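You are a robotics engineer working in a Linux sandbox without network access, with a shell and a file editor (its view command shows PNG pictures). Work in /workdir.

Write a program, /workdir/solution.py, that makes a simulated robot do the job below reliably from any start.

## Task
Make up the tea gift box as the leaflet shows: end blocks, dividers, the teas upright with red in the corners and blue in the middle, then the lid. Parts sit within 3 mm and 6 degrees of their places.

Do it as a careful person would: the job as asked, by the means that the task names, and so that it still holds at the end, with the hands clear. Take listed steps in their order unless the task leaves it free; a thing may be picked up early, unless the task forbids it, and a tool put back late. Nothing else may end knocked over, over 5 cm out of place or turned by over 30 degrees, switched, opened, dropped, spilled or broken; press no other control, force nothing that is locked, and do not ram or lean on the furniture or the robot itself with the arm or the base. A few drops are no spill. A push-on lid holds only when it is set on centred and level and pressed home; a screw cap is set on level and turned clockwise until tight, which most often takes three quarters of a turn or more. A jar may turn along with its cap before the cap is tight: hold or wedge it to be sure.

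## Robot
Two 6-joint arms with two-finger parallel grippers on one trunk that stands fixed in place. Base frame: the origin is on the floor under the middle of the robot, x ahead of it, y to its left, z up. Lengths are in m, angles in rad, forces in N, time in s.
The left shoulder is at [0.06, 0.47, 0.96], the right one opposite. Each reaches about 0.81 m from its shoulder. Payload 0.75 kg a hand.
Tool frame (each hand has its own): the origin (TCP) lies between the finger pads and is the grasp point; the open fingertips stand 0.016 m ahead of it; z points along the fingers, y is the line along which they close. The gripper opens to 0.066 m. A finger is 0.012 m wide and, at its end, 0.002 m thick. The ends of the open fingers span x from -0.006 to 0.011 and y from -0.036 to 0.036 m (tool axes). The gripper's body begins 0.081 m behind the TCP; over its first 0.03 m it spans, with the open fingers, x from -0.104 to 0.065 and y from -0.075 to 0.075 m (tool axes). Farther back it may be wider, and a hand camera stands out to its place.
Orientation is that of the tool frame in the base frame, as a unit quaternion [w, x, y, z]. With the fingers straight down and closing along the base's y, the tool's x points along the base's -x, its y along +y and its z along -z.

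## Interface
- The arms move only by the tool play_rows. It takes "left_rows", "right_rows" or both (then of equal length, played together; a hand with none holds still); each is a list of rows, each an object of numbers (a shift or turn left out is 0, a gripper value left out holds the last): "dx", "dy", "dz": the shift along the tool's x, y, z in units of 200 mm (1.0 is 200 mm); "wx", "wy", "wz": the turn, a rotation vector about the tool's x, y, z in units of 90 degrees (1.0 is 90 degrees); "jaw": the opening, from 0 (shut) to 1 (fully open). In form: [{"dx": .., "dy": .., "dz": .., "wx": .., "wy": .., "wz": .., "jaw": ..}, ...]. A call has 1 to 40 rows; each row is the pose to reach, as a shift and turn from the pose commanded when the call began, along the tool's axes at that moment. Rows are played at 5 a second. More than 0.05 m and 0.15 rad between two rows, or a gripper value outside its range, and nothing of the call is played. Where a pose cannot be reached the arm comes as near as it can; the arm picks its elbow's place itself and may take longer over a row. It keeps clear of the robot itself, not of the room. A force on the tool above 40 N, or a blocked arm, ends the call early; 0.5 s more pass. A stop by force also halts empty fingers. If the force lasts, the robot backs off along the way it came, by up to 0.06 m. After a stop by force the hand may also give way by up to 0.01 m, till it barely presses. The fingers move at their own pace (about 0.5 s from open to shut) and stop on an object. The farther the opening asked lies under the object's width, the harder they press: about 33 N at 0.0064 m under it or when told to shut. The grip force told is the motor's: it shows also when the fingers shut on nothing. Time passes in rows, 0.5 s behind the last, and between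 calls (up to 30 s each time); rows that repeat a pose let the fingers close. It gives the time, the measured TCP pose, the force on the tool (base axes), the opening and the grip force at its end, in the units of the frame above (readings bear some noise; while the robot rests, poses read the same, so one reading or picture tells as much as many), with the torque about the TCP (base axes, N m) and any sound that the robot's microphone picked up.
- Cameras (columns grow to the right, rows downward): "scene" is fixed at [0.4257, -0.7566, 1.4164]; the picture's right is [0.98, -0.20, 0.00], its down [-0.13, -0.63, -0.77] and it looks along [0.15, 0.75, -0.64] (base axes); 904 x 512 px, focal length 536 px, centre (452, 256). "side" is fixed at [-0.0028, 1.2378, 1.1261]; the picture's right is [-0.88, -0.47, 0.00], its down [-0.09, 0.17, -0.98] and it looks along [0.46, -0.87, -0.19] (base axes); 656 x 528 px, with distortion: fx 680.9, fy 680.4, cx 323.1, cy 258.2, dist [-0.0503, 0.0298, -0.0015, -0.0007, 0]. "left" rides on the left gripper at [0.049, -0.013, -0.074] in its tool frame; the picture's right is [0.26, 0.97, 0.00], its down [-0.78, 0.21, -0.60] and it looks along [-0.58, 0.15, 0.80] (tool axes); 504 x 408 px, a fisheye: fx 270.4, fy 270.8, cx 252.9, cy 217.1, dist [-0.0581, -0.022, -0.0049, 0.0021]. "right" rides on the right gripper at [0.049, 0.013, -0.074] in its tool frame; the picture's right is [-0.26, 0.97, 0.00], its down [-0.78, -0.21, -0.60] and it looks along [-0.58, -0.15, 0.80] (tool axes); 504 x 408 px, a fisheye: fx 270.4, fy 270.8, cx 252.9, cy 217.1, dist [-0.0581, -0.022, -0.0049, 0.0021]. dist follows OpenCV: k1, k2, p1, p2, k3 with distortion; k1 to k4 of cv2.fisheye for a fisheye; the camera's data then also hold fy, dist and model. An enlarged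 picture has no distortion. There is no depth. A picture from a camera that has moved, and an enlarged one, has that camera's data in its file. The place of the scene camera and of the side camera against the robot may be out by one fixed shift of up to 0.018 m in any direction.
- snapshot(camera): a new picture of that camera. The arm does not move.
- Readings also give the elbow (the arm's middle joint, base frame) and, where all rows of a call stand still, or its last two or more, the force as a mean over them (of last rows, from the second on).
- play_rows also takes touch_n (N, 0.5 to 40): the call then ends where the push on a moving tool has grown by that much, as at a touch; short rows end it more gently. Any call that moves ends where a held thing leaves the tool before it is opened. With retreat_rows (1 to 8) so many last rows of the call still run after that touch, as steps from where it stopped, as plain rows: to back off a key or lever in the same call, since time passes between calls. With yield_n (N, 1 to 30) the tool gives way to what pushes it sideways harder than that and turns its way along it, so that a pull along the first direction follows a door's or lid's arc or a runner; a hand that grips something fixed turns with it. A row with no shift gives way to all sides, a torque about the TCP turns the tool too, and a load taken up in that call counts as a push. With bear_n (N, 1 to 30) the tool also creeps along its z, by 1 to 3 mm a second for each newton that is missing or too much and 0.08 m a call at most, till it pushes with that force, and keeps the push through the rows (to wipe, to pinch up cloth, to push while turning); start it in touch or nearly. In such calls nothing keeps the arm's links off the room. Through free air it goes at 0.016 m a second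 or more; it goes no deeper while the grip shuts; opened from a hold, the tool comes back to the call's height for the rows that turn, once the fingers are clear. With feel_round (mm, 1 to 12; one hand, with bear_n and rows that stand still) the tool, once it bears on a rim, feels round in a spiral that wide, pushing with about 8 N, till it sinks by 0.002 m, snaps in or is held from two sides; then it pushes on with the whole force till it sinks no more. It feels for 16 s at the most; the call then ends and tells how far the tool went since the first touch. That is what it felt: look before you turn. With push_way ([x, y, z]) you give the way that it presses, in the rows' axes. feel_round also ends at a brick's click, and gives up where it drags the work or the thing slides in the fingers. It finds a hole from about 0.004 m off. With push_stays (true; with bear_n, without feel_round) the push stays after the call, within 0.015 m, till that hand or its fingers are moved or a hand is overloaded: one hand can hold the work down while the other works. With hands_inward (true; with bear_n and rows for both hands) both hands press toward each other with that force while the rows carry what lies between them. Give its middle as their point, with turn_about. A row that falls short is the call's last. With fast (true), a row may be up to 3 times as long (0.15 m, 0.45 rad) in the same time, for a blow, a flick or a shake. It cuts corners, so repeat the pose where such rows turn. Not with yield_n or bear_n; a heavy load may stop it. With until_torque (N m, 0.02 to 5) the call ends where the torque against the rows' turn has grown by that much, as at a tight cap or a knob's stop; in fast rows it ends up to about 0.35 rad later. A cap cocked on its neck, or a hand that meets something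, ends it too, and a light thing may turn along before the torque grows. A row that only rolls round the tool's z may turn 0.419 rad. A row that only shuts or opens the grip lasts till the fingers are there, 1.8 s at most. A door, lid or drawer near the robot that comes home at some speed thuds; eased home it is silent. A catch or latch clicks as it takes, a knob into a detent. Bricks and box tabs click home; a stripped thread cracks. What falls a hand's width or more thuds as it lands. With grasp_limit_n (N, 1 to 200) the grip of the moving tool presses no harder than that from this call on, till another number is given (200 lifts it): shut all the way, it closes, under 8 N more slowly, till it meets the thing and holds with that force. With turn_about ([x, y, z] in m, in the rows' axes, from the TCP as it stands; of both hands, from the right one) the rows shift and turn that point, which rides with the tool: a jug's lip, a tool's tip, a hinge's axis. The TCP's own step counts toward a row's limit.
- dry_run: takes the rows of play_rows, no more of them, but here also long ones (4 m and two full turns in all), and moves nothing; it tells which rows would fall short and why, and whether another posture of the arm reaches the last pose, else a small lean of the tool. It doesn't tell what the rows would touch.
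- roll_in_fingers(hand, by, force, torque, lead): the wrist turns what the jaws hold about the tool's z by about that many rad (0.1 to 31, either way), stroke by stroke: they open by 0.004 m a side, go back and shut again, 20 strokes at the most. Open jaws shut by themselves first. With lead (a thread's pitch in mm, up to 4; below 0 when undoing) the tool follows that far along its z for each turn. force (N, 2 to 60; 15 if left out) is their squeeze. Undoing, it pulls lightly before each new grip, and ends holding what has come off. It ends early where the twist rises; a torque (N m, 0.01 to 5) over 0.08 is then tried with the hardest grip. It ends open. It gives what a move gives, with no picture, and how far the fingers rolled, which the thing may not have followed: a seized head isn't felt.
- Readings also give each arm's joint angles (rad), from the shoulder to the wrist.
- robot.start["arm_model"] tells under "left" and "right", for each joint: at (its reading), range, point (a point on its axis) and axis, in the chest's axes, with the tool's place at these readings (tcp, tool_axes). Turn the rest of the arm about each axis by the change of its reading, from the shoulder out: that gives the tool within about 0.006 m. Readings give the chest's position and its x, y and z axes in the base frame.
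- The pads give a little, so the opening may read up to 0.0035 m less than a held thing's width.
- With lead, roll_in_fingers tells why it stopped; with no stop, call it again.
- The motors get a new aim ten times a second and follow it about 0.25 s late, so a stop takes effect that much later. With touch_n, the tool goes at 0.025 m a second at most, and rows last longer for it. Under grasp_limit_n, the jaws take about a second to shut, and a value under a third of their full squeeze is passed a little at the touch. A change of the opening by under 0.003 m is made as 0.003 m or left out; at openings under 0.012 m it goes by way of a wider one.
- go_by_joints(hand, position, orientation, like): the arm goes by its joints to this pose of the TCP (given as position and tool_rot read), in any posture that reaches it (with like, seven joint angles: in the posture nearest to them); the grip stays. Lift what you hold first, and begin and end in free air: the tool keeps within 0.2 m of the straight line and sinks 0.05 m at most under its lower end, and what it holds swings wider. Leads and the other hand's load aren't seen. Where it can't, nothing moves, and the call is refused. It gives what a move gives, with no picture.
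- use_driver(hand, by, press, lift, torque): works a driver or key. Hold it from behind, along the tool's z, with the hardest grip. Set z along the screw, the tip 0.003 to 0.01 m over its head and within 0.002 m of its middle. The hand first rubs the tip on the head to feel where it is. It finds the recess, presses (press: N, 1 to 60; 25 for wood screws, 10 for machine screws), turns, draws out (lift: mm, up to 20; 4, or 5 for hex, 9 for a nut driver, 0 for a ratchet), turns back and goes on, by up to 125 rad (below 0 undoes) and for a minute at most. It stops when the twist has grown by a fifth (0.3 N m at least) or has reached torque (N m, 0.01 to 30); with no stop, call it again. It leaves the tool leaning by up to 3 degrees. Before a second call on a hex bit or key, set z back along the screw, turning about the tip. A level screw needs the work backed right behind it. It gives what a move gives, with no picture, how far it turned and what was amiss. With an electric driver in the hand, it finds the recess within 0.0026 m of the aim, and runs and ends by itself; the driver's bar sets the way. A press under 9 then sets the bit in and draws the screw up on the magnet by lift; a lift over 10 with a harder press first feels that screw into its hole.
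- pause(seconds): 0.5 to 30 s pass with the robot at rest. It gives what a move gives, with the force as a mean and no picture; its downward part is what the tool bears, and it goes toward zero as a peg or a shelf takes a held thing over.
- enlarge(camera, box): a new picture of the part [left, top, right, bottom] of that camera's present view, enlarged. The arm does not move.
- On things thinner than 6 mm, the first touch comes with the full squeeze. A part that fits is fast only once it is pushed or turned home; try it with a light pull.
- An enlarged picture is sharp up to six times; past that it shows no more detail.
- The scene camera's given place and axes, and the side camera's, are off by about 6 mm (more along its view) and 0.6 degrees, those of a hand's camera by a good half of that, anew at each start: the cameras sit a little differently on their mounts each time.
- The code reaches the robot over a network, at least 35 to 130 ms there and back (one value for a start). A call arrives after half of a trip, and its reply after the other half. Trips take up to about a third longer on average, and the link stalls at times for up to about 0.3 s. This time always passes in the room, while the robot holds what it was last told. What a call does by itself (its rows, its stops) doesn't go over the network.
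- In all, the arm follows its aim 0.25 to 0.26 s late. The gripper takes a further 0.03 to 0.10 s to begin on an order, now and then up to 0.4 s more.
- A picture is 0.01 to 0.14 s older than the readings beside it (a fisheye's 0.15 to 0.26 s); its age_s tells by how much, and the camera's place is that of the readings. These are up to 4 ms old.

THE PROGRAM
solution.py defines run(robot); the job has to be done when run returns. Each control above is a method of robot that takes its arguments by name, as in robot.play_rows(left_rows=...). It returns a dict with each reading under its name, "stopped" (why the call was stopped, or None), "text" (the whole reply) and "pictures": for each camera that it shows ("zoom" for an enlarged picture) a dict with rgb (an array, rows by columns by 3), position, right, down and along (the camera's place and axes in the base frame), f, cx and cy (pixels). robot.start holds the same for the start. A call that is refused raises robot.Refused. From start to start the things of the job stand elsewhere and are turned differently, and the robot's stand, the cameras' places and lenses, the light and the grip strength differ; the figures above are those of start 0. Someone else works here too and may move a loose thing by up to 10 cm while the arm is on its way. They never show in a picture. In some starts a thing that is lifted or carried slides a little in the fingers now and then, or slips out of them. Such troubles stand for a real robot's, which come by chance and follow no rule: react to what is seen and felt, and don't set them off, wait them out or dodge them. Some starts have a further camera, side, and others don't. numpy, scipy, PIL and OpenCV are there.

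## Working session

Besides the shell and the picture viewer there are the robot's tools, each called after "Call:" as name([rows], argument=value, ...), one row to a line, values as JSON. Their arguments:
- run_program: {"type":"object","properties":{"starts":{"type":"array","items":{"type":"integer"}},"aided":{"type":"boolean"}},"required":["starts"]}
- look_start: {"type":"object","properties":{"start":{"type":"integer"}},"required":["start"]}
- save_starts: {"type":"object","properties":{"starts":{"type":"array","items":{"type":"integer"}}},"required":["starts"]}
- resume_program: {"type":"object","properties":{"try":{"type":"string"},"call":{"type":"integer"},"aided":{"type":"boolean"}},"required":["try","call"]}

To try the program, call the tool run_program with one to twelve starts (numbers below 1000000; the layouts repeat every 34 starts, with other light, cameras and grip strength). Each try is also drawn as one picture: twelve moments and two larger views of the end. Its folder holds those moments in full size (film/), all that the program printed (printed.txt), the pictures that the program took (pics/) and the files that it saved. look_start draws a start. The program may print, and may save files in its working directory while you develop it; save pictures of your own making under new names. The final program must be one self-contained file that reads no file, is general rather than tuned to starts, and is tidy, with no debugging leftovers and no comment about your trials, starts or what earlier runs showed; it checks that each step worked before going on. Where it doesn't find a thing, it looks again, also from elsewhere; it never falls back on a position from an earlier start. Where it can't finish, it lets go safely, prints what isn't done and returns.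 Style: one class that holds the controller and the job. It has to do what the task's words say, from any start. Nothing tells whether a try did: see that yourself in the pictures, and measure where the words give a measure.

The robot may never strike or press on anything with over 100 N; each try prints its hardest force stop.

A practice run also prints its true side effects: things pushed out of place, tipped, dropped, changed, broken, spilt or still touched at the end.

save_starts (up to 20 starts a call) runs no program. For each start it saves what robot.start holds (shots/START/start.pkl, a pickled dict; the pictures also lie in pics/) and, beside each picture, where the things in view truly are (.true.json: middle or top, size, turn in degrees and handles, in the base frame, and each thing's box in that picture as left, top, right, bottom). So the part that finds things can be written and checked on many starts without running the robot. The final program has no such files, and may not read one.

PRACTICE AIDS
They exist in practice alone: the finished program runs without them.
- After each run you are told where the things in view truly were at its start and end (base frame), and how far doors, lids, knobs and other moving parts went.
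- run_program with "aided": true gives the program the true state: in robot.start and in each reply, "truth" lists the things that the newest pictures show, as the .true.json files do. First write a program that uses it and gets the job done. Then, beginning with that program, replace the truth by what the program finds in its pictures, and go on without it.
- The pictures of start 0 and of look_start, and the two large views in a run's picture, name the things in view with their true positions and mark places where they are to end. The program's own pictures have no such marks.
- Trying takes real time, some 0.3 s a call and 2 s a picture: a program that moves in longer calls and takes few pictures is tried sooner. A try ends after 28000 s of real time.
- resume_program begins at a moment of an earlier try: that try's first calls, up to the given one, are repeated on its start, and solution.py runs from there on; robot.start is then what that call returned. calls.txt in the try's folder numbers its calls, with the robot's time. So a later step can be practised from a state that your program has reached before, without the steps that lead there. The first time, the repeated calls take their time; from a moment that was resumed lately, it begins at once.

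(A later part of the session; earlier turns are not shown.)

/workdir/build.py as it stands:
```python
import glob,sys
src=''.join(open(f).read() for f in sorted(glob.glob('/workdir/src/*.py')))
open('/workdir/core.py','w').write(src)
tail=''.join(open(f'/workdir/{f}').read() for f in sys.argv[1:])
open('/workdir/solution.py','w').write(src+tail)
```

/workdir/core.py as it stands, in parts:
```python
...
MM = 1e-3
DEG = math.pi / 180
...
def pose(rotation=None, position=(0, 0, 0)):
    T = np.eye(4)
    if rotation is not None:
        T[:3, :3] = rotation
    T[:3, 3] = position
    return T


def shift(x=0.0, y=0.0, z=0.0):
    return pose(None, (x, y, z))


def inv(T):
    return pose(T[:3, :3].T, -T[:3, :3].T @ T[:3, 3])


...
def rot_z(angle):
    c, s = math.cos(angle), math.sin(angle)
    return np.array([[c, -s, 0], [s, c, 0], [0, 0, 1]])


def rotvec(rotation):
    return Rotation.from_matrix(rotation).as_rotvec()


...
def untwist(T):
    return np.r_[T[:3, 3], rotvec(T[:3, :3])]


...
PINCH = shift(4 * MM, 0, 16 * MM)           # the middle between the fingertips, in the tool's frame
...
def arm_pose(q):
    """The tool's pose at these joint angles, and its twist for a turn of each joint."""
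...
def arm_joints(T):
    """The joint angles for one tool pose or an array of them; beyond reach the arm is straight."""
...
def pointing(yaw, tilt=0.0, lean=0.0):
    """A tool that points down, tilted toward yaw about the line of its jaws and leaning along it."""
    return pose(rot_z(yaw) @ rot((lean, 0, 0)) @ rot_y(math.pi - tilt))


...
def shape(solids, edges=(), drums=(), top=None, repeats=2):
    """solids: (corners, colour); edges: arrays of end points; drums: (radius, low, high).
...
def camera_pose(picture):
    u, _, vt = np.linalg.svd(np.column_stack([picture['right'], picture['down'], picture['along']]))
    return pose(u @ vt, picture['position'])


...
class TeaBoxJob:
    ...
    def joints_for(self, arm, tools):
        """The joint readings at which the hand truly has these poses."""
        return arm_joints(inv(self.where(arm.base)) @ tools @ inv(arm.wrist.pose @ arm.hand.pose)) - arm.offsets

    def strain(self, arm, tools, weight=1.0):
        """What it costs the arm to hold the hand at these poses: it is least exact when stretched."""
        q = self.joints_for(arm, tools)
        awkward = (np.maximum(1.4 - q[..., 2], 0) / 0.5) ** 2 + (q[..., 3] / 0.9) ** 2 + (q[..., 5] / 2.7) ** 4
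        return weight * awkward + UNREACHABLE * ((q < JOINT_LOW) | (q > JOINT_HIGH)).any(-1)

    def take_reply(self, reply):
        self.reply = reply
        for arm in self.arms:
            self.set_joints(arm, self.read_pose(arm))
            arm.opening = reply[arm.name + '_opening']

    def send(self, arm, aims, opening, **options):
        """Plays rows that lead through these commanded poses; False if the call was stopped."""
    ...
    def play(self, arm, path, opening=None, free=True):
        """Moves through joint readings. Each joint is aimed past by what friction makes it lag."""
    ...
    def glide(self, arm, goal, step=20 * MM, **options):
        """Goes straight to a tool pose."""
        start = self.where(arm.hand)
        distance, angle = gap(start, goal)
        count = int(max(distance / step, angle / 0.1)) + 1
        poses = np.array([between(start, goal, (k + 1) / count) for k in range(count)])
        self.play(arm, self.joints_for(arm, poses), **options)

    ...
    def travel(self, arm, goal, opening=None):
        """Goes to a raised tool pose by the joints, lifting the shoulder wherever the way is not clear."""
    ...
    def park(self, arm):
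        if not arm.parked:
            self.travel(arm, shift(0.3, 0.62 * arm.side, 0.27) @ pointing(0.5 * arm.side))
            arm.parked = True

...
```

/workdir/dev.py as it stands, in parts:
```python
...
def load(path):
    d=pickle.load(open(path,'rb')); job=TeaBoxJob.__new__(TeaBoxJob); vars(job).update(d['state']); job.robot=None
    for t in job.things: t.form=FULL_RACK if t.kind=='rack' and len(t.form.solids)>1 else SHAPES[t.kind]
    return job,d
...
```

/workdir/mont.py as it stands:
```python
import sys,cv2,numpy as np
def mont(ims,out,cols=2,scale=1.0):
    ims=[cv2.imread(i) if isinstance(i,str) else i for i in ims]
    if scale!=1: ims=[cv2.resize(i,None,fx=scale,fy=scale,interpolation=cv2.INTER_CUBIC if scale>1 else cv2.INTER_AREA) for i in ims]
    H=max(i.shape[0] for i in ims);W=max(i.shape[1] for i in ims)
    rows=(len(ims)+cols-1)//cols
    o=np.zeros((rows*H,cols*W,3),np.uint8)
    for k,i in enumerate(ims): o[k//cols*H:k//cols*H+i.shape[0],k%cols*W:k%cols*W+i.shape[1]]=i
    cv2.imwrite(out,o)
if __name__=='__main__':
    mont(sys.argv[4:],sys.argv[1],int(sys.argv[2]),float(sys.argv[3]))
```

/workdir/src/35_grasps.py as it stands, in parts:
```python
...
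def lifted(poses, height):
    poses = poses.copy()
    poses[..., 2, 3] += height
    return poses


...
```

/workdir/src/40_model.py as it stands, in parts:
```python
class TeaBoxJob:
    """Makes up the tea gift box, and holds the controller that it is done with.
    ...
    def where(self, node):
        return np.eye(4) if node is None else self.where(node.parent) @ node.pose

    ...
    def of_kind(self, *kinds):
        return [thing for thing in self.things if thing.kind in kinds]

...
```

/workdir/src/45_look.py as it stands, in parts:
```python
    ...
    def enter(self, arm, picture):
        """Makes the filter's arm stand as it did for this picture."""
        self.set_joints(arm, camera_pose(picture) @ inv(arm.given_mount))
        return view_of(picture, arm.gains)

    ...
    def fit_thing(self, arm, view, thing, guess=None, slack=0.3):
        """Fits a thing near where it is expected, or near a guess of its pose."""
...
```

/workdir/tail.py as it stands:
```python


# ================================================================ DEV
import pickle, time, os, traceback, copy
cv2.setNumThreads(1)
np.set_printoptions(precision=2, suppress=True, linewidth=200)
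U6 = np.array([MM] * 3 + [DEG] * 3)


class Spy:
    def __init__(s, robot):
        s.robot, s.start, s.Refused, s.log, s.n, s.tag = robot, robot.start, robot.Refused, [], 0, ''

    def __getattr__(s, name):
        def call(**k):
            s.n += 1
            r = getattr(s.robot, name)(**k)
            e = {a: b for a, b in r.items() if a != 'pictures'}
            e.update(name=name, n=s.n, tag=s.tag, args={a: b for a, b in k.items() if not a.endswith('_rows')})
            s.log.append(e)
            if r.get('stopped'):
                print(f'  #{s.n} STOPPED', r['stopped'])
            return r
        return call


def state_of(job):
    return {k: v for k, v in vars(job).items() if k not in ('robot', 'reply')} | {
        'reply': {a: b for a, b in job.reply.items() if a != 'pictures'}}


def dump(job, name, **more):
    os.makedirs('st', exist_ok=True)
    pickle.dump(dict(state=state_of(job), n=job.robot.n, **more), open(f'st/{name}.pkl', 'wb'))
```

```bash
cd /workdir; sed -i "s|        print(f\"#{s.robot.n} t={s.reply\['time'\]:.0f}\", \*a, flush=True)|        print(f\"#{s.robot.n} t={s.reply['time']:.0f}\", *a, file=open('log.txt', 'a'))|" tail_dev.py; grep -n "log.txt" tail_dev.py; grep -v "move . [0-9]*  miss" runs/013_start4/printed.txt | sed -E 's/ (rac|lon|cro|red|yel|blu|lid|blo)\?//g; s/dq \[[^]]*\]//' | sed -n '9,62p' | cut -c1-230
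```

```text
8:        print(f"#{s.robot.n} t={s.reply['time']:.0f}", *a, file=open('log.txt', 'a'))
#9 t=12    look l rac(0.91,1.0,20) lid(0.95,0.9,10) box(0.98,1.0,6) 
#20 t=44    look r box(0.93,1.0,16) blo(0.96,0.8,11) lid(0.98,0.8,10) rac(0.86,1.0,22) 
#20 t=44    look r box(0.97,1.0,16) blo(0.96,0.7,9) blo(0.95,0.8,9) lid(1.00,0.8,4) rac(0.92,1.0,2) red(1.00,1.6,8) red(1.00,1.6,11) yel(0.99,1.0,7) 
#20 t=44    look r box(0.97,1.0,5) blo(0.99,0.8,9) blo(0.94,0.8,9) lid(1.00,0.9,3) red(1.00,1.4,5) yel(1.00,1.0,5) 
#20 t=44    look r blo(0.98,0.5,4) red(1.00,1.4,11) yel(1.00,1.0,8) 
#20 t=44    look r blo(0.92,0.4,3)(1.00,0.2,1)** red(0.95,1.7,11) yel(0.99,0.9,8) red(1.00,1.7,11) yel(1.00,1.0,8) red(1.00,1.6,9) yel(0.99,0.9,8) 
#22 t=53    look l rac(0.89,1.0,21) lid(0.99,0.9,11) box(0.99,1.0,2) 
#22 t=53 SIDE rack [0.34 0.32] 89 evidence -6.3
#25 t=61    look r blo(0.97,0.8,8) blo(0.93,0.9,9) yel(0.97,1.0,2) red(0.99,1.5,7) 
#25 t=61 SIDE block [ 0.57 -0.17] 83 evidence 5.1
#27 t=62    look r blo(0.94,0.8,9) blo(0.98,0.9,8) 
#27 t=62 SIDE block [ 0.58 -0.11] 86 evidence -4.4
#27 t=62 MOVE block right place 0 cost 2.1 tilt 28 [ 0.58 -0.11]
#29 t=68    look r blo(0.91,1.0,6) blo(1.00,1.0,7) yel(0.97,0.5,3) 
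#31 t=70    look r blo(0.94,1.0,7) blo(0.99,1.0,7)(0.95,0.3,2)** 
#37 t=77    jaws r 0 -> 15.1 17.3
#39 t=79    look r blo(0.83,0.9,5) blo(0.99,0.9,5) yel(0.97,0.8,4) | in hand [ 3.   -0.09  4.8  -1.22 -0.08  0.01] seat [296.52 -75.97  75.69  -0.95  -0.98 -74.47]
#41 t=82    look r box(0.93,1.0,8) blo(0.97,1.0,6) lid(0.98,0.6,1) rac(0.90,1.0,3) | in hand [ 4.13  0.03  3.28 -1.01  0.29  0.03] seat [ 3.74 -1.84 72.72  0.36  0.24 -0.48]
#43 t=84    look r blo(0.98,1.0,6) box(0.94,1.0,7)(1.00,0.6,1) rac(0.96,1.0,1) | in hand [ 4.15  0.08  3.24 -0.98  0.33  0.  ] seat [ 5.97 -1.53 46.13 -0.15  0.31  0.12]
#47 t=88    move r 3 contact miss [-0.09 -1.    0.26]  F [0.0, 0.8, 4.9] 
#48 t=88    look r blo(0.93,1.0,6) box(0.95,1.0,6) lid(1.00,0.5,1)(0.99,1.0,1) | in hand [ 4.17  0.1   3.24 -0.96  0.38 -0.01] seat [ 6.76 -0.48 29.65  0.21 -0.1   0.14]
#50 t=90    look r blo(0.93,1.0,6) box(0.89,0.9,4) lid(0.98,0.6,2) | in hand [ 4.2   0.2   3.22 -1.15  0.43  0.05] seat [ 6.94 -1.84  4.41  0.22 -0.2  -0.06]
#51 t=92    move r 3 contact miss [ 0.51 -2.61 -0.93]  F [-4.5, -9.3, 4.2] 
#52 t=93    move r 1 contact miss [ 0.31 -0.57  1.83]  F [-4.5, -7.4, 6.6] 
#53 t=94    jaws r 29 -> 29.2 0.0
#55 t=95    look r box(0.96,1.0,5) blo(0.99,1.0,5)(0.88,1.0,1) lid(0.91,0.5,4) cro(0.95,1.0,4) 
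#55 t=95 DONE block [-0.79  0.11  1.37  0.22  0.07 -0.22]
#55 t=95 STEP 1
#55 t=95 MOVE block right place 1 cost 2.5 tilt 28 [ 0.57 -0.17]
#58 t=103    look r blo(1.00,1.0,9) red(1.00,1.5,4) yel(0.98,1.0,3) 
#60 t=104    look r blo(0.97,1.0,10) red(1.00,1.6,3) yel(1.00,1.0,2) 
#62 t=107    jaws r 0 -> 15.1 17.0
#64 t=109    look r blo(0.98,1.0,7) red(1.00,1.6,4) yel(0.98,1.0,8) | in hand [ 0.84 -0.09  3.35 -0.39  0.39 -0.05] seat [-153.42  136.84   75.99    0.06   -0.43  -77.23]
#66 t=113    look r box(0.88,1.0,3) blo(0.97,0.9,7) blo(0.96,1.0,1) lid(0.97,0.7,2) | in hand [ 0.81 -0.1   3.35 -0.39  0.36 -0.05] seat [ 9.72 -1.47 74.26  0.03 -0.13 -0.29]
#68 t=114    look r blo(0.96,1.0,7) box(0.92,1.0,3) lid(1.00,0.6,2) rac(0.77,1.0,2) | in hand [ 0.81 -0.12  3.35 -0.36  0.36 -0.05] seat [ 8.22  1.23 44.1  -0.23 -0.06 -0.04]
#74 t=121    move r 3 contact miss [1.03 1.42 2.43]  F [0.1, -0.8, 6.9] 
#75 t=121    look r blo(0.81,0.9,7) box(0.96,1.0,3) lid(1.00,0.6,2) rac(0.74,1.0,2) | in hand [-0.14 -0.26  5.75 -0.34  3.5   0.21] seat [ 7.13 -0.48 32.88 -3.79 -0.2   0.16]
#77 t=122    look r blo(0.85,0.9,7) box(0.90,1.0,3) lid(1.00,0.7,2) rac(0.84,1.0,1) | in hand [ 0.42 -0.24  5.02 -0.34  4.68  0.21] seat [ 7.3  -1.05 38.62 -1.12 -0.01 -0.27]
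#79 t=125    move r 3 contact miss [2.66 0.96 5.72]  F [1.9, 1.8, 6.1] 
#80 t=125    look r blo(0.81,0.9,7) box(0.91,1.0,2) lid(1.00,0.7,2)(0.83,1.0,1) | in hand [ 0.16 -0.27  5.8  -0.15  5.56  0.09] seat [ 5.91 -1.03 35.97 -1.42 -0.03  0.01]
#82 t=126    look r blo(0.82,0.9,7) box(0.91,1.0,3) lid(1.00,0.7,2)(0.87,1.0,1) | in hand [ 0.24 -0.26  5.7  -0.18  5.84  0.07] seat [ 7.01  1.01 40.66 -0.26 -0.09 -0.22]
#84 t=129    move r 3 contact miss [1.65 0.7  5.96]  F [0.1, -1.0, 6.6] 
#85 t=129    look r blo(0.83,0.9,7) box(0.92,1.0,2) lid(1.00,0.7,2) | in hand [ 0.42 -0.34  5.92 -0.19  7.57  0.02] seat [ 6.62 -1.39 35.57 -2.17  0.12 -0.47]
#87 t=130    look r blo(0.86,1.0,7) box(0.88,1.0,2) lid(1.00,0.7,2) | in hand [ 0.51 -0.36  5.76 -0.26  7.69  0.02] seat [ 9.37 -0.39 42.24 -0.19  0.07 -0.17]
#88 t=132    move r 4 contact miss [0.65 2.44 5.3 ]  F [-14.1, -16.5, 4.7] 
#89 t=132    look r blo(0.91,1.0,6) box(0.92,1.0,2) lid(0.97,0.7,2) | in hand [ 0.54 -0.52  6.64 -0.42 10.29  0.16] seat [ 7.69  0.6  35.46 -2.88  0.46 -1.79]
#91 t=133    look r blo(0.89,1.0,7) box(0.85,1.0,2) lid(0.97,0.8,3) | in hand [ 1.13 -0.19  5.31  0.12 11.03  0.21] seat [ 5.86 -2.2  41.22 -0.83 -0.36 -0.18]
#94 t=137    move r 4 contact miss [2.52 1.89 7.95]  F [19.2, 21.8, 0.4] 
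#95 t=137    look r blo(0.95,1.0,7) box(0.87,1.0,2) lid(0.95,0.8,3) | in hand [ 1.44 -0.16  4.66  0.07 11.53  0.21] seat [ 5.81 -3.15 37.24 -1.07  0.29 -0.39]
#97 t=138    look r blo(0.97,1.0,7) box(0.84,1.0,2) lid(0.97,0.8,3) | in hand [ 1.81 -0.08  3.81  0.13 11.95  0.21] seat [ 7.41 -1.93 43.04 -0.68  0.29 -0.23]
#103 t=145    move r 3 contact miss [1.37 1.88 7.17]  F [16.5, 18.9, -2.6] 
#104 t=145    look r blo(0.97,1.0,7) box(0.85,1.0,2) lid(0.96,0.8,3) | in hand [ 1.81 -0.07  3.81  0.09 12.3   0.18] seat [ 8.9  -2.4  36.35 -1.03  0.32 -0.49]
#104 t=145 SETBACK a pose is beyond the right arm
```

```bash
cd /workdir; cat > t_a.py <<'EOF'
from dev import *
np.set_printoptions(precision=1,suppress=True,linewidth=220)
d=pickle.load(open('runs/013_start7/log.pkl','rb')); M=d['moves']
f=lambda v:' '.join(f'{x*1e3:6.1f}' for x in v)
prev={}
for m in M:
    p=prev.get(m['arm']); prev[m['arm']]=m
    if p is None or m['n']<132 or m['n']>186: continue
    print(m['n'],m['arm'][0],'c' if not m['free'] else ' ','dcmd',f(np.clip(m['cmd']-p['cmd'],-.099,.099)),'| dq',f(np.clip(m['q']-m['q0'],-.099,.099)),'| lag',f(m['q']-m['cmd']))
EOF
python t_a.py
```

```text
132 l   dcmd    0.9   14.5   12.9   -0.8   -2.8   -7.6 | dq    0.5   -1.6    4.5   -1.3   -5.6   -5.7 | lag    1.6    3.9   -1.8    3.0   -0.2   -0.1
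133 l   dcmd   -0.9   14.5  -12.3   -0.4    6.0    7.2 | dq    0.1    1.6   -2.9   -1.5    3.6    9.1 | lag    2.7   -9.1    7.6    1.9   -2.6    1.8
134 l   dcmd   -0.3  -14.4   11.4    5.6   -2.3   -5.9 | dq   -0.2    0.7   -1.3    1.4    4.9   -1.1 | lag    2.7    6.0   -5.1   -2.2    4.5    6.6
135 l c dcmd    1.1   29.3   11.4   -7.6  -27.8    5.7 | dq   -1.1   12.3   -0.1   -1.8  -16.4    0.9 | lag    0.5  -11.1  -16.6    3.6   15.9    1.8
137 l   dcmd    1.6  -53.8    4.8   -1.9   12.4   -9.2 | dq   -1.7  -21.4   19.1   -1.1   -4.2  -16.9 | lag   -1.1   21.3   -1.3    4.7   -4.6   -3.9
139 l   dcmd    3.1    1.7    5.0   -6.7  -10.3    9.6 | dq   -1.5   -1.8    1.2   -0.4    2.2   -0.7 | lag   -4.2   20.0   -8.2   10.9    9.4  -12.1
140 l   dcmd    1.2   14.7    1.5   -2.4   -2.2    2.9 | dq    2.4   -0.5    6.2  -10.3   -9.0   11.9 | lag   -3.0    4.7   -3.5    2.9    2.6   -3.1
141 l   dcmd    0.4   14.7  -13.0   14.6    7.1   -6.5 | dq    0.6    1.5   -4.6    8.4    7.0    0.7 | lag   -2.8   -8.4    4.9   -3.3    2.5    4.2
142 l   dcmd    0.2  -14.7   12.3  -13.5   -6.4   -0.9 | dq   -0.2    0.9   -0.9   -7.6   -2.3   -9.6 | lag   -3.3    7.1   -8.3    2.6    6.6   -4.5
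143 l   dcmd    0.3  -14.5    1.1   12.0   -0.8    6.2 | dq    0.3    0.3   -1.0   10.0    1.5   11.4 | lag   -3.2   21.9  -10.4    0.7    8.9    0.7
144 l c dcmd    0.3   44.3   11.8  -13.5  -26.6   -0.3 | dq    0.0   17.2   17.6   -9.6  -30.3   -1.2 | lag   -3.5   -5.2   -4.7    4.5    5.2   -0.2
146 l c dcmd    1.6   76.2   34.5  -12.9  -99.0   22.3 | dq    1.1   62.9   36.2  -17.5  -99.0   24.6 | lag   -2.2  -16.4   -7.0   -1.1    4.4    6.3
148 l   dcmd   -1.7  -67.7  -23.0    9.5   58.2  -10.0 | dq   -0.8  -43.5   -7.3    4.9   48.6   -2.9 | lag   -0.7   20.0    8.5   -6.5   -3.2    7.9
150 l   dcmd    0.4  -46.5  -25.1    7.1   69.1   -7.6 | dq   -1.3  -48.9  -18.2    4.8   69.4  -10.1 | lag   -1.1   19.4   11.9   -8.2   -2.0    5.6
151 l   dcmd   99.0  -99.0   99.0  -99.0  -99.0   99.0 | dq   99.0  -99.0   99.0  -99.0  -99.0   99.0 | lag    1.3    9.9   -2.2  -17.3    0.4   15.2
153 l   dcmd   -4.8   99.0   18.2  -62.4  -74.2   75.9 | dq   -5.3   75.2   18.3  -51.9  -69.1   62.1 | lag    2.1  -12.0   -3.8  -10.1    3.9    6.5
155 l   dcmd    0.6   56.6    6.0  -55.6  -50.6   67.0 | dq   -2.8   55.1    7.7  -52.5  -50.5   62.8 | lag    1.1  -10.6   -4.9  -10.6    5.0    8.7
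157 l   dcmd   -1.3  -99.0  -58.7   99.0   99.0  -99.0 | dq   -0.3  -99.0  -46.5   99.0   99.0  -99.0 | lag    2.2   10.9    7.4  -17.0   -0.2   19.7
159 l   dcmd  -99.0   99.0  -99.0   99.0   99.0  -99.0 | dq  -99.0   99.0  -99.0   99.0   99.0  -99.0 | lag    2.1   -7.0    9.3   -5.8   -5.2    4.9
161 l   dcmd    8.2   25.1   17.1  -23.1  -34.7   21.6 | dq    1.7   26.5   -0.6  -13.5  -20.8   11.6 | lag   -3.1   -4.9   -9.3    4.8    6.5   -4.5
163 l   dcmd   -3.5  -19.4    4.2   -5.4   -8.6    4.6 | dq   -1.3   -2.1    4.5  -12.9   -2.2    6.0 | lag    1.3   14.1  -10.0   -6.1   10.2    3.7
164 l   dcmd    2.0   22.9    1.4    6.7   -1.7   -4.8 | dq   -0.1   -0.6   13.7    8.5  -19.1   -5.5 | lag   -0.8   -9.4    2.3   -4.3   -7.2    3.0
165 l   dcmd   -0.2    0.1  -15.6   -4.7    8.8    3.3 | dq   -0.7    7.4  -16.8    3.8   21.5   -2.8 | lag   -1.3   -2.1    1.1    4.2    5.5   -3.1
166 l c dcmd    1.8   13.5   23.1   -7.0  -30.5    9.4 | dq    1.1   -0.8   15.0  -10.2  -32.3    9.5 | lag   -2.1  -16.4   -7.0    0.9    3.7   -3.1
168 l   dcmd   -0.7  -34.1  -32.3   10.5   38.1  -11.4 | dq    0.2   -1.7   -8.5   10.2   32.2   -8.6 | lag    0.6   18.8   13.0   -1.0   -2.4    3.1
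170 l   dcmd   -2.8   16.4   -8.2   -3.0    5.0   -0.7 | dq   -1.8   -2.6   -2.6   -2.2    2.1   -3.3 | lag    2.8    2.1   16.0   -1.7   -6.5    2.9
171 l   dcmd   -0.4   11.1   -2.0    4.5    1.6    3.7 | dq    0.5    0.9   -4.2   -0.0    1.6    2.9 | lag    3.7   -8.1   13.7   -6.3   -6.5    2.2
172 l   dcmd   -0.5    0.3   -0.7    0.4    1.1   -3.6 | dq    0.1   -0.6   -1.7    2.8    2.3   -1.8 | lag    4.3   -9.0   12.8   -3.9   -5.2    4.0
173 l   dcmd   -0.6    0.5   -0.2   -4.3    0.4    1.3 | dq   -2.2    2.0   -4.5    1.2    2.0   -3.2 | lag    2.7   -7.5    8.4    1.6   -3.6   -0.5
174 l   dcmd    2.5  -12.0   16.7   -0.6   -7.9    1.2 | dq   -0.1   -0.1    0.5   -0.0   -0.5   -0.0 | lag    0.0    4.5   -7.8    2.2    3.8   -1.8
175 l c dcmd    0.1   27.4   10.5   -5.8  -24.3    9.1 | dq    1.2    6.5   10.3  -11.0  -26.5   11.1 | lag    1.1  -16.4   -8.0   -3.0    1.6    0.2
177 l   dcmd   -2.1  -34.9  -41.5   13.5   45.8  -16.3 | dq   -1.8   -1.6  -20.5   12.3   41.1  -15.1 | lag    3.1   17.9   11.6   -5.2   -4.0    4.3
179 l   dcmd   -0.5   30.8   -7.7   -5.6   -0.7    6.7 | dq   -1.5   -2.1   -1.3    0.4   -4.8   -2.9 | lag    3.1  -11.6   11.9    1.9   -5.4   -3.9
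180 l   dcmd    2.4    0.9    8.7   -0.3    3.5    1.1 | dq    0.4    2.7   -1.3   -1.1    4.9    3.4 | lag    1.1   -9.7    1.8    1.1   -4.0   -1.6
181 l   dcmd   -2.6   -0.0    8.9    3.1   -4.1   -2.6 | dq   -1.8    1.2    5.5    4.6   -2.4   -3.1 | lag    1.8   -8.5   -1.7    2.6   -2.3   -2.0
182 l c dcmd    5.1   14.8    9.3   -7.7  -28.5   10.5 | dq    0.0   17.0    1.4   -3.7  -13.7    7.7 | lag   -3.2   -6.3   -9.6    6.6   12.5   -4.8
184 l c dcmd    1.5   83.3   22.9  -25.2  -99.0   36.4 | dq   -0.4   74.3   24.6  -24.0  -99.0   30.9 | lag   -3.3  -12.8  -10.5    6.9   11.5   -7.7
186 l   dcmd   -4.6  -66.9  -25.2   21.9   57.3  -23.5 | dq    0.2  -40.0   -7.5   12.9   50.1  -17.1 | lag    0.9   19.5   10.8   -4.5   -1.9    5.5
```

```bash
cd /workdir; cat > tail_exp.py <<'EOF'


def run(robot):
    spy = Spy(robot)
    job = TeaBoxJob(spy)
    arm = job.arms[0]
    out = []
    T = shift(0.42, 0.08, 0.15) @ pointing(-0.8, 14 * DEG)
    job.travel(arm, T)
    lag0 = arm.lag.copy()
    for rep in range(7):
        for n, hold in ((1, 0), (3, 0), (10, 0), (30, 0), (3, 8)):
            arm.lag = lag0.copy()
            job.glide(arm, lifted(T, 12 * MM), free=False)
            arm.q = job.joints_for(arm, lifted(T, 12 * MM))
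            path = job.joints_for(arm, np.array([lifted(T, 12 * MM * (1 - (k + 1) / n)) for k in range(n)] + [T] * hold))
            job.play(arm, path, free=False)
            out.append((n, hold, arm.q - path[-1], (job.where(arm.hand) @ PINCH - T @ PINCH)[:3, 3], np.array(job.reply['left_joint angles'])))
    pickle.dump(out, open('out.pkl', 'wb'))
EOF
python build.py tail.py tail_exp.py
```

```text
(no output)
```

Call:
run_program(starts=[7])

```text
start 7: the program ran to its end; ended at 143 s after 71 calls; force stops 0; side effects: none; picture: runs/014_start7/film.png
truly, at the start (base frame, m): tea gift box middle [0.429, -0.055, 0.76], turned -98.0 degrees; grooved end block middle [0.574, -0.189, 0.768], turned -83.0 degrees; grooved end block middle [0.463, -0.274, 0.768], turned -103.0 degrees; long divider middle [0.306, 0.206, 0.768], turned -98.0 degrees; cross divider middle [0.337, 0.202, 0.768], turned -98.0 degrees; long divider middle [0.369, 0.197, 0.768], turned -98.0 degrees; cross divider middle [0.401, 0.193, 0.768], turned -98.0 degrees; little tea carton middle [0.323, -0.397, 0.766], turned 7.0 degrees; tea tube middle [0.47, -0.344, 0.766], turned -61.0 degrees; little tea carton middle [0.627, -0.385, 0.766], turned -24.0 degrees; tea tube middle [0.511, -0.495, 0.766], turned 42.0 degrees; little tea carton middle [0.633, -0.482, 0.766], turned 149.0 degrees; tea tube middle [0.609, -0.102, 0.766], turned 57.0 degrees; little tea carton middle [0.411, -0.465, 0.766], turned 8.0 degrees; tea tube middle [0.303, -0.485, 0.766], turned 121.0 degrees; little tea carton middle [0.319, -0.253, 0.766], turned -93.0 degrees
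truly, at the end (base frame, m): tea gift box middle [0.429, -0.055, 0.76], turned -98.0 degrees; grooved end block middle [0.574, -0.189, 0.768], turned -83.0 degrees; grooved end block middle [0.463, -0.274, 0.768], turned -103.0 degrees; long divider middle [0.306, 0.206, 0.768], turned -98.0 degrees; cross divider middle [0.337, 0.202, 0.768], turned -98.0 degrees; long divider middle [0.369, 0.197, 0.768], turned -98.0 degrees; cross divider middle [0.401, 0.193, 0.768], turned -98.0 degrees; little tea carton middle [0.323, -0.397, 0.766], turned 7.0 degrees; tea tube middle [0.47, -0.344, 0.766], turned -61.0 degrees; little tea carton middle [0.627, -0.385, 0.766], turned -24.0 degrees; tea tube middle [0.511, -0.495, 0.766], turned 42.0 degrees; little tea carton middle [0.633, -0.482, 0.766], turned 149.0 degrees; tea tube middle [0.609, -0.102, 0.766], turned 57.0 degrees; little tea carton middle [0.411, -0.465, 0.766], turned 8.0 degrees; tea tube middle [0.303, -0.485, 0.766], turned 121.0 degrees; little tea carton middle [0.319, -0.253, 0.766], turned -93.0 degrees
```

```bash
cd /workdir; cat > t_a.py <<'EOF'
from dev import *
np.set_printoptions(precision=1,suppress=True,linewidth=220)
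o=pickle.load(open(sorted(glob.glob('runs/*/out.pkl'))[-1],'rb'))
for key in dict.fromkeys(e[:2] for e in o):
    q=np.array([e[2] for e in o if e[:2]==key])*1e3; p=np.array([e[3] for e in o if e[:2]==key])*1e3; j=np.array([e[4] for e in o if e[:2]==key])*1e3
    print(key,'q mean',q.mean(0),'sd',q.std(0),'p',p.mean(0),'sd',p.std(0),'jsd',j.std(0))
EOF
python t_a.py
```

```text
(1, 0) q mean [-0.2 -7.8  9.1 -4.3 -5.1 -0.6] sd [1.2 2.8 5.  1.5 3.4 1.6] p [-1.4  0.3  1.4] sd [0.8 0.4 1.3] jsd [1.  2.9 0.  5.4 1.8 3.6 1.3]
(3, 0) q mean [-0.4 -8.1  9.3 -3.9 -4.9 -1.1] sd [1.2 3.7 5.4 2.  4.5 2.1] p [-1.5  0.3  1.5] sd [0.7 0.7 0.5] jsd [1.5 4.1 0.  5.9 2.1 4.3 2.1]
(10, 0) q mean [-0.6 -7.8  8.7 -3.1 -5.2 -1.2] sd [1.1 1.7 2.8 2.5 4.2 3.6] p [-1.3  0.1  1.5] sd [0.6 0.3 0.7] jsd [1.4 2.  0.  3.2 2.6 4.7 3.5]
(30, 0) q mean [-0.6 -6.3  5.2 -4.2 -0.5 -1.6] sd [0.8 1.8 3.  1.4 4.2 2.2] p [-1.4  0.   1.6] sd [0.7 0.6 0.6] jsd [0.9 2.5 0.  3.1 1.2 4.  1.8]
(3, 8) q mean [-0.8 -6.   7.  -3.7 -3.3 -1.6] sd [0.6 2.1 3.7 0.8 4.8 1.2] p [-1.5  0.   1. ] sd [0.5 0.5 0.7] jsd [0.9 1.8 0.  3.5 0.9 4.5 1.7]
```

```bash
cd /workdir; cat > t_a.py <<'EOF'
from dev import *
for f in sorted(glob.glob('runs/013_start7/st/look*.pkl')):
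    n=int(f[-8:-4])
    if not (126<n<147 or 159<n<184): continue
    job,d=load(f); arm=job.arms[0]; v=job.enter(arm,d['picture'])
    t=job.of_kind('yellow'); t=min(t,key=lambda t:np.linalg.norm(t.pose[:2,3]-job.box.pose[:2,3]))
    out=[]
    for th in (job.box,):
        m=job.fit_thing(arm,v,th,slack=1.)
        if m is None: continue
        T=camera_pose(d['picture'])@m.pose
        out+=[(T[:3,3]-[.38,-.02,.74])/MM, rotvec(T[:3,:3]@rot_z(-98*DEG))/DEG]
    print(n,*out,(camera_pose(d['picture'])[:3,3]-[.38,-.02,.74])/MM)
EOF
python t_a.py
```

```text
127 [ 6.16 10.27 -5.03] [ -2.11  -3.36 176.33] [-37.1  60.8 159.3]
129 [ 5.77 10.16 -4.79] [ -2.12  -3.41 176.35] [-37.4  63.4 162.6]
136 [ 6.17 10.31 -4.8 ] [ -2.04  -3.4  176.24] [-37.3  62.3 156.1]
138 [ 5.43 10.41 -5.19] [ -2.12  -3.42 176.3 ] [-39.4  63.8 161.8]
145 [ 5.88 10.33 -4.94] [ -2.01  -3.34 176.46] [-38.8  65.2 147.3]
160 [ 5.85 13.25 -6.88] [ -1.67  -3.5  176.65] [  6.3  80.8 168. ]
162 [ 5.38 11.95 -7.13] [ -1.64  -3.33 176.73] [  8.4  79.7 153.5]
167 [ 6.02 11.93 -6.96] [ -1.68  -3.39 176.43] [  8.7  78.7 146.4]
169 [ 5.83 11.15 -6.99] [ -1.54  -3.18 176.3 ] [  8.7  80.7 149.3]
176 [ 6.8  11.17 -6.84] [ -1.59  -3.29 176.22] [  9.9  77.6 146.4]
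178 [ 7.01 10.64 -6.77] [ -1.35  -3.21 175.99] [ 10.2  77.6 153. ]
183 [ 6.75  9.88 -7.52] [ -1.48  -3.38 176.33] [ 10.3  77.2 141.1]
```

```bash
cd /workdir; cat > tail_exp.py <<'EOF'


def run(robot):
    spy = Spy(robot)
    job = TeaBoxJob(spy)
    arm = job.arms[0]
    out = []
    T = shift(0.42, 0.08, 0.15) @ pointing(-0.8, 14 * DEG)
    job.travel(arm, T)
    up, down = (arm_pose(job.joints_for(arm, X))[0] for X in (lifted(T, 30 * MM), T))
    def joints(C):
        arm.command = C
        W = arm.shoulder @ C
        x, y, z, w = Rotation.from_matrix(W[:3, :3]).as_quat().tolist()
        job.take_reply(spy.go_by_joints(hand=arm.name, position=W[:3, 3].tolist(), orientation=[w, x, y, z]))
    def note(a, b):
        out.append((a, b, arm.q - arm_joints(down), (arm_pose(arm.q)[0] @ PINCH - down @ PINCH)[:3, 3], np.array(job.reply['left_joint angles'])))
    for rep in range(8):
        joints(up); joints(down); note('joints', 0)
        job.take_reply(spy.pause(seconds=1.0)); note('joints', 'pause')
        job.send(arm, [down] * 3, None); note('joints', 'still')
        job.send(arm, [up], None); job.send(arm, [down], None); note('rows', 0)
        job.send(arm, [down] * 3, None); note('rows', 'still')
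        joints(down); note('rows', 'joints')
    pickle.dump(out, open('out.pkl', 'wb'))
EOF
python build.py tail.py tail_exp.py; cat > t_e.py <<'EOF'
from dev import *
np.set_printoptions(precision=1,suppress=True,linewidth=220)
o=pickle.load(open(sorted(glob.glob('runs/*/out.pkl'))[-1],'rb'))
for key in dict.fromkeys(e[:2] for e in o):
    q=np.array([e[2] for e in o if e[:2]==key])*1e3; p=np.array([e[3] for e in o if e[:2]==key])*1e3
    print(key,'q mean',q.mean(0),'sd',q.std(0),'p',p.mean(0),'sd',p.std(0))
for e in o[6:19]: print(e[:2],e[2]*1e3,e[3]*1e3)
EOF
```

```text
(no output)
```

Call:
run_program(starts=[7])

```text
start 7: the program ran to its end; ended at 69 s after 65 calls; force stops 0; side effects: none; picture: runs/015_start7/film.png
truly, at the start (base frame, m): tea gift box middle [0.429, -0.055, 0.76], turned -98.0 degrees; grooved end block middle [0.574, -0.189, 0.768], turned -83.0 degrees; grooved end block middle [0.463, -0.274, 0.768], turned -103.0 degrees; long divider middle [0.306, 0.206, 0.768], turned -98.0 degrees; cross divider middle [0.337, 0.202, 0.768], turned -98.0 degrees; long divider middle [0.369, 0.197, 0.768], turned -98.0 degrees; cross divider middle [0.401, 0.193, 0.768], turned -98.0 degrees; little tea carton middle [0.323, -0.397, 0.766], turned 7.0 degrees; tea tube middle [0.47, -0.344, 0.766], turned -61.0 degrees; little tea carton middle [0.627, -0.385, 0.766], turned -24.0 degrees; tea tube middle [0.511, -0.495, 0.766], turned 42.0 degrees; little tea carton middle [0.633, -0.482, 0.766], turned 149.0 degrees; tea tube middle [0.609, -0.102, 0.766], turned 57.0 degrees; little tea carton middle [0.411, -0.465, 0.766], turned 8.0 degrees; tea tube middle [0.303, -0.485, 0.766], turned 121.0 degrees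; little tea carton middle [0.319, -0.253, 0.766], turned -93.0 degrees
truly, at the end (base frame, m): tea gift box middle [0.429, -0.055, 0.76], turned -98.0 degrees; grooved end block middle [0.574, -0.189, 0.768], turned -83.0 degrees; grooved end block middle [0.463, -0.274, 0.768], turned -103.0 degrees; long divider middle [0.306, 0.206, 0.768], turned -98.0 degrees; cross divider middle [0.337, 0.202, 0.768], turned -98.0 degrees; long divider middle [0.369, 0.197, 0.768], turned -98.0 degrees; cross divider middle [0.401, 0.193, 0.768], turned -98.0 degrees; little tea carton middle [0.323, -0.397, 0.766], turned 7.0 degrees; tea tube middle [0.47, -0.344, 0.766], turned -61.0 degrees; little tea carton middle [0.627, -0.385, 0.766], turned -24.0 degrees; tea tube middle [0.511, -0.495, 0.766], turned 42.0 degrees; little tea carton middle [0.633, -0.482, 0.766], turned 149.0 degrees; tea tube middle [0.609, -0.102, 0.766], turned 57.0 degrees; little tea carton middle [0.411, -0.465, 0.766], turned 8.0 degrees; tea tube middle [0.303, -0.485, 0.766], turned 121.0 degrees; little tea carton middle [0.319, -0.253, 0.766], turned -93.0 degrees
```

```bash
cd /workdir; python t_e.py
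```

```text
('joints', 0) q mean [ 1.4  4.3  2.5 -1.8  2.2  4.7] sd [0.6 1.  1.7 0.3 0.8 1.4] p [-0.8  1.5 -3.2] sd [0.3 0.3 0.1]
('joints', 'pause') q mean [ 1.4  4.7  4.6 -2.   0.   4.8] sd [0.6 0.9 1.9 0.6 1.3 1.6] p [-1.   1.7 -4. ] sd [0.2 0.4 0.3]
('joints', 'still') q mean [ 1.5  5.3  4.6 -2.4  0.8  4.8] sd [0.7 1.2 2.6 1.  2.2 2.1] p [-1.1  1.8 -4.4] sd [0.2 0.3 0.2]
('rows', 0) q mean [ 1.2  2.6  4.1 -1.9  3.8  4.1] sd [0.6 2.1 2.5 1.3 2.7 2.1] p [-1.4  1.9 -2.9] sd [0.3 0.4 0.9]
('rows', 'still') q mean [ 1.2  3.1  6.9 -1.8 -0.3  4. ] sd [0.6 2.4 2.4 0.9 2.9 2.2] p [-1.4  2.  -3.9] sd [0.3 0.4 1. ]
('rows', 'joints') q mean [ 1.1  5.   6.9 -1.5 -0.2  3.6] sd [0.6 0.8 1.5 1.3 1.2 2.1] p [-1.5  2.2 -4.9] sd [0.3 0.4 0.4]
('joints', 0) [ 2.3  4.4  1.7 -2.1  2.9  6.2] [-0.4  1.7 -3. ]
('joints', 'pause') [ 2.   4.7  5.8 -2.  -1.5  5.8] [-0.8  1.9 -4.3]
('joints', 'still') [ 2.3  5.6  4.9 -3.1  0.2  6.6] [-0.9  2.  -4.6]
('rows', 0) [0.8 3.2 3.3 0.5 3.4 3.4] [-1.   1.8 -2.9]
('rows', 'still') [ 1.5  3.8  4.1 -1.9  1.1  5.3] [-0.9  1.7 -3.4]
('rows', 'joints') [ 1.3  4.   6.9  0.4 -1.1  4. ] [-1.   2.2 -4.3]
('joints', 0) [ 1.7  3.9  3.6 -1.9  1.5  5.5] [-0.8  1.7 -3.3]
('joints', 'pause') [ 1.8  4.2  5.2 -3.   1.3  6.1] [-1.2  2.  -4. ]
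('joints', 'still') [ 1.8  4.1  6.5 -3.   0.2  6.1] [-1.3  2.1 -4.3]
('rows', 0) [ 1.8 -1.9  5.  -3.   7.7  6.1] [-1.7  2.5 -1. ]
('rows', 'still') [ 2.  -1.6  6.6 -3.1  5.7  6.4] [-1.7  2.7 -1.6]
('rows', 'joints') [ 1.5  5.8  7.1 -2.6  2.5  4.8] [-2.   2.7 -5.5]
('joints', 0) [ 1.1  2.9  5.  -1.8  1.1  4.8] [-1.2  1.7 -3.2]
```

```bash
cd /workdir; cat > tail_exp.py <<'EOF'


def run(robot):
    spy = Spy(robot)
    job = TeaBoxJob(spy)
    out = []
    rng = np.random.default_rng(1)
    for arm in job.arms:
        job.park(arm)
    for arm in job.arms:
        def joints(q):
            arm.command = arm_pose(q)[0]
            W = arm.shoulder @ arm.command
            x, y, z, w = Rotation.from_matrix(W[:3, :3]).as_quat().tolist()
            t = job.reply['time']
            job.take_reply(spy.go_by_joints(hand=arm.name, position=W[:3, 3].tolist(), orientation=[w, x, y, z]))
            return job.reply['time'] - t
        for rep in range(7):
            while True:
                T = shift(rng.uniform(.35, .55), rng.uniform(-.05, .2) * arm.side, 0.13) @ pointing(rng.uniform(-2, .6) * arm.side, rng.uniform(0, 28) * DEG)
                if 0.3 < job.strain(arm, T) < 2.5: break
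            job.travel(arm, lifted(T, 0.02))
            H, U, D = (job.joints_for(arm, lifted(T, h * MM)) for h in (0, 10, -10))
            way = np.where(H > U, 1, -1)
            lag = np.where(way > 0, arm.lag[0], arm.lag[1]); back = np.where(way > 0, arm.lag[1], arm.lag[0])
            U = H - way * np.maximum(np.abs(H - U), 5e-3)
            bias = np.zeros(6)
            rows = []
            def err(q):
                return untwist(inv(pose(None, (arm_pose(q)[0] @ PINCH)[:3, 3]) @ pose(rot_z(q[0]))) @ arm_pose(arm.q)[0] @ PINCH @ pose(arm_pose(q)[0][:3, :3].T @ rot_z(q[0])))
            for it in range(5):
                joints(U - back + bias); dt = joints(H - lag + bias)
                rows.append(err(H))
                if it < 4: bias -= (arm.q - H) * (1 if it < 2 else 0.6)
            joints(D - lag + bias); rows.append(err(D))
            job.take_reply(spy.pause(seconds=1.0)); rows.append(err(D))
            out.append((arm.name, H, way, bias - lag, np.array(rows), dt))
        arm.parked = False
        job.park(arm)
    pickle.dump(out, open('out.pkl', 'wb'))
EOF
python build.py tail.py tail_exp.py; cat > t_e.py <<'EOF'
from dev import *
np.set_printoptions(precision=1,suppress=True,linewidth=220)
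o=pickle.load(open(sorted(glob.glob('runs/*/out.pkl'))[-1],'rb'))
E=np.array([e[4] for e in o])*1e3
for i in range(E.shape[1]): print(i,'mean',E[:,i].mean(0),'rms',np.sqrt((E[:,i]**2).mean(0)))
d=E[:,5]-E[:,4]; print('descent',d.mean(0),d.std(0))
for e in o: print(e[0][0],e[1],e[2],-e[3]*1e3,round(e[5],2),(e[4][5]-e[4][4])*1e3)
EOF
```

```text
(no output)
```

Call:
run_program(starts=[4])

```text
start 4: the program ran to its end; ended at 225 s after 186 calls; force stops 0; side effects: none; picture: runs/016_start4/film.png
truly, at the start (base frame, m): tea gift box middle [0.401, 0.038, 0.76], turned 159.0 degrees; grooved end block middle [0.581, -0.11, 0.768], turned 85.0 degrees; grooved end block middle [0.572, -0.171, 0.768], turned -97.0 degrees; long divider middle [0.295, 0.313, 0.768], turned -91.0 degrees; cross divider middle [0.327, 0.312, 0.768], turned -91.0 degrees; long divider middle [0.359, 0.311, 0.768], turned -91.0 degrees; cross divider middle [0.391, 0.31, 0.768], turned -91.0 degrees; little tea carton middle [0.458, -0.268, 0.766], turned -108.0 degrees; tea tube middle [0.458, -0.162, 0.766], turned 173.0 degrees; little tea carton middle [0.554, -0.29, 0.766], turned 110.0 degrees; tea tube middle [0.398, -0.373, 0.766], turned -111.0 degrees; little tea carton middle [0.505, -0.372, 0.766], turned 97.0 degrees; tea tube middle [0.575, -0.383, 0.766], turned -93.0 degrees; little tea carton middle [0.372, -0.126, 0.766], turned 38.0 degrees; tea tube middle [0.647, -0.336, 0.766], turned -80.0 degrees; little tea carton middle [0.336, -0.458, 0.766], turned -162.0 degrees
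truly, at the end (base frame, m): tea gift box middle [0.401, 0.038, 0.76], turned 159.0 degrees; grooved end block middle [0.581, -0.11, 0.768], turned 85.0 degrees; grooved end block middle [0.572, -0.171, 0.768], turned -97.0 degrees; long divider middle [0.295, 0.313, 0.768], turned -91.0 degrees; cross divider middle [0.327, 0.312, 0.768], turned -91.0 degrees; long divider middle [0.359, 0.311, 0.768], turned -91.0 degrees; cross divider middle [0.391, 0.31, 0.768], turned -91.0 degrees; little tea carton middle [0.458, -0.268, 0.766], turned -108.0 degrees; tea tube middle [0.458, -0.162, 0.766], turned 173.0 degrees; little tea carton middle [0.554, -0.29, 0.766], turned 110.0 degrees; tea tube middle [0.398, -0.373, 0.766], turned -111.0 degrees; little tea carton middle [0.505, -0.372, 0.766], turned 97.0 degrees; tea tube middle [0.575, -0.383, 0.766], turned -93.0 degrees; little tea carton middle [0.372, -0.126, 0.766], turned 38.0 degrees; tea tube middle [0.647, -0.336, 0.766], turned -80.0 degrees; little tea carton middle [0.336, -0.458, 0.766], turned -162.0 degrees
```

```bash
cd /workdir; python t_e.py
```

```text
0 mean [-2.7  1.  -6.1 -1.5 12.3  2.8] rms [ 2.8  1.1  6.3  2.8 12.6  3.7]
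1 mean [-0.  -0.1 -0.9  1.4  0.2 -1.8] rms [0.7 0.4 2.6 3.3 4.5 3.6]
2 mean [ 0.   0.1  0.2 -1.1  0.6 -0.1] rms [0.5 0.4 1.1 3.8 3.3 2.2]
3 mean [-0.   0.   0.1 -0.5 -0.4  1.5] rms [0.5 0.3 1.4 1.6 2.3 2.9]
4 mean [ 0.  -0.   0.2  0.2  0.4 -0.1] rms [0.3 0.4 0.8 1.9 1.7 2.8]
5 mean [-0.1 -0.3  0.4  0.3  0.5 -0.7] rms [0.3 0.5 1.  2.6 2.7 3.2]
6 mean [-0.2 -0.4 -0.2  0.1  1.5 -1.4] rms [0.4 0.6 1.  1.8 3.3 3.6]
descent [-0.1 -0.3  0.1  0.1  0.1 -0.6] [0.3 0.2 1.  1.8 2.4 1.9]
l [-0.5  0.5  1.7 -0.5  0.9  1.5] [-1  1  1 -1 -1  1] [ 2.   2.4  3.   6.6  1.1 -4.4] 0.9 [-0.4 -0.1 -0.8 -0.7 -1.8  0.3]
l [-0.8  0.8  1.1  0.   0.8 -0.1] [-1  1  1  1 -1 -1] [ 2.5  6.3  4.4  0.5  2.1 -1.8] 0.8 [-0.1 -0.8 -0.3  1.4  2.8 -1.5]
l [-0.6  0.9  0.9  0.   1.3 -0. ] [-1  1  1  1 -1 -1] [ 4.3  9.8  1.5 -5.5  3.1  6.1] 0.9 [-0.  -0.5 -0.4 -2.5  1.3 -0.2]
l [-1.1  0.9  0.8  0.3  1.2 -0.8] [-1  1  1  1 -1 -1] [ 3.7 13.2  4.  -7.   2.   0.8] 0.8 [ 0.3 -0.2  3.5  1.9 -7.   1.4]
l [-0.9  0.8  0.9  0.1  1.3 -0.7] [-1  1  1  1 -1 -1] [ 3.4  7.9  4.2 -3.2  2.   4.5] 0.9 [ 0.4 -0.   0.3  0.1  0.1 -2. ]
l [-0.9  0.8  0.9  0.3  1.3 -1.2] [-1  1  1  1 -1 -1] [ 3.2  7.   1.7 -4.9  3.9 -0.5] 0.9 [ 0.1 -0.6 -0.6 -2.6 -0.3 -2.2]
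l [-0.8  0.8  0.9 -0.1  1.4  0.9] [-1  1  1 -1 -1  1] [ 2.1  5.8  4.   5.6  1.2 -1.1] 0.8 [-0.3 -0.3 -0.2  0.1  2.  -0.1]
r [ 0.7  0.7  1.2 -0.3  1.   0.9] [-1  1  1 -1 -1  1] [4.2 4.8 3.6 0.6 4.5 3.1] 0.8 [ 0.  -0.1 -0.3 -0.   0.  -0. ]
r [ 0.8  0.8  1.   0.1  1.1 -0.3] [-1  1  1  1 -1 -1] [ 3.1  9.1  0.2 -4.6  5.8  0.1] 0.8 [-0.6 -0.   0.5  2.5 -0.4 -4.2]
r [ 0.6  0.8  1.1  0.4  1.  -1. ] [-1  1  1  1 -1 -1] [ 2.6  5.7  3.9 -2.4  3.1 -3.1] 0.9 [ 0.3 -0.   0.6  4.  -1.6  0.4]
r [ 1.   0.7  1.1 -0.1  1.3  1.7] [-1  1  1 -1 -1  1] [ 2.6  5.   3.3  4.9  2.4 -2.4] 0.9 [ 0.1 -0.5 -0.7 -0.4  1.8 -2. ]
r [ 0.8  0.8  1.  -0.3  1.1  0.9] [-1  1  1 -1 -1  1] [ 2.9  6.4  3.8  5.1  2.4 -1. ] 0.9 [-0.4 -0.4  0.1 -0.   0.   0. ]
r [ 0.9  0.8  1.  -0.3  1.2  1. ] [-1  1  1 -1 -1  1] [ 3.1  6.2  2.2  6.2  4.5 -1.7] 0.9 [-0.4 -0.1 -0.2 -1.6  2.   3.7]
r [ 0.6  0.8  1.  -0.   1.2  0.2] [-1  1  1 -1 -1  1] [ 3.5  4.2  5.2  1.5  0.8 -2. ] 0.9 [-0.2 -0.5  0.5 -0.9  2.6 -2.1]
```

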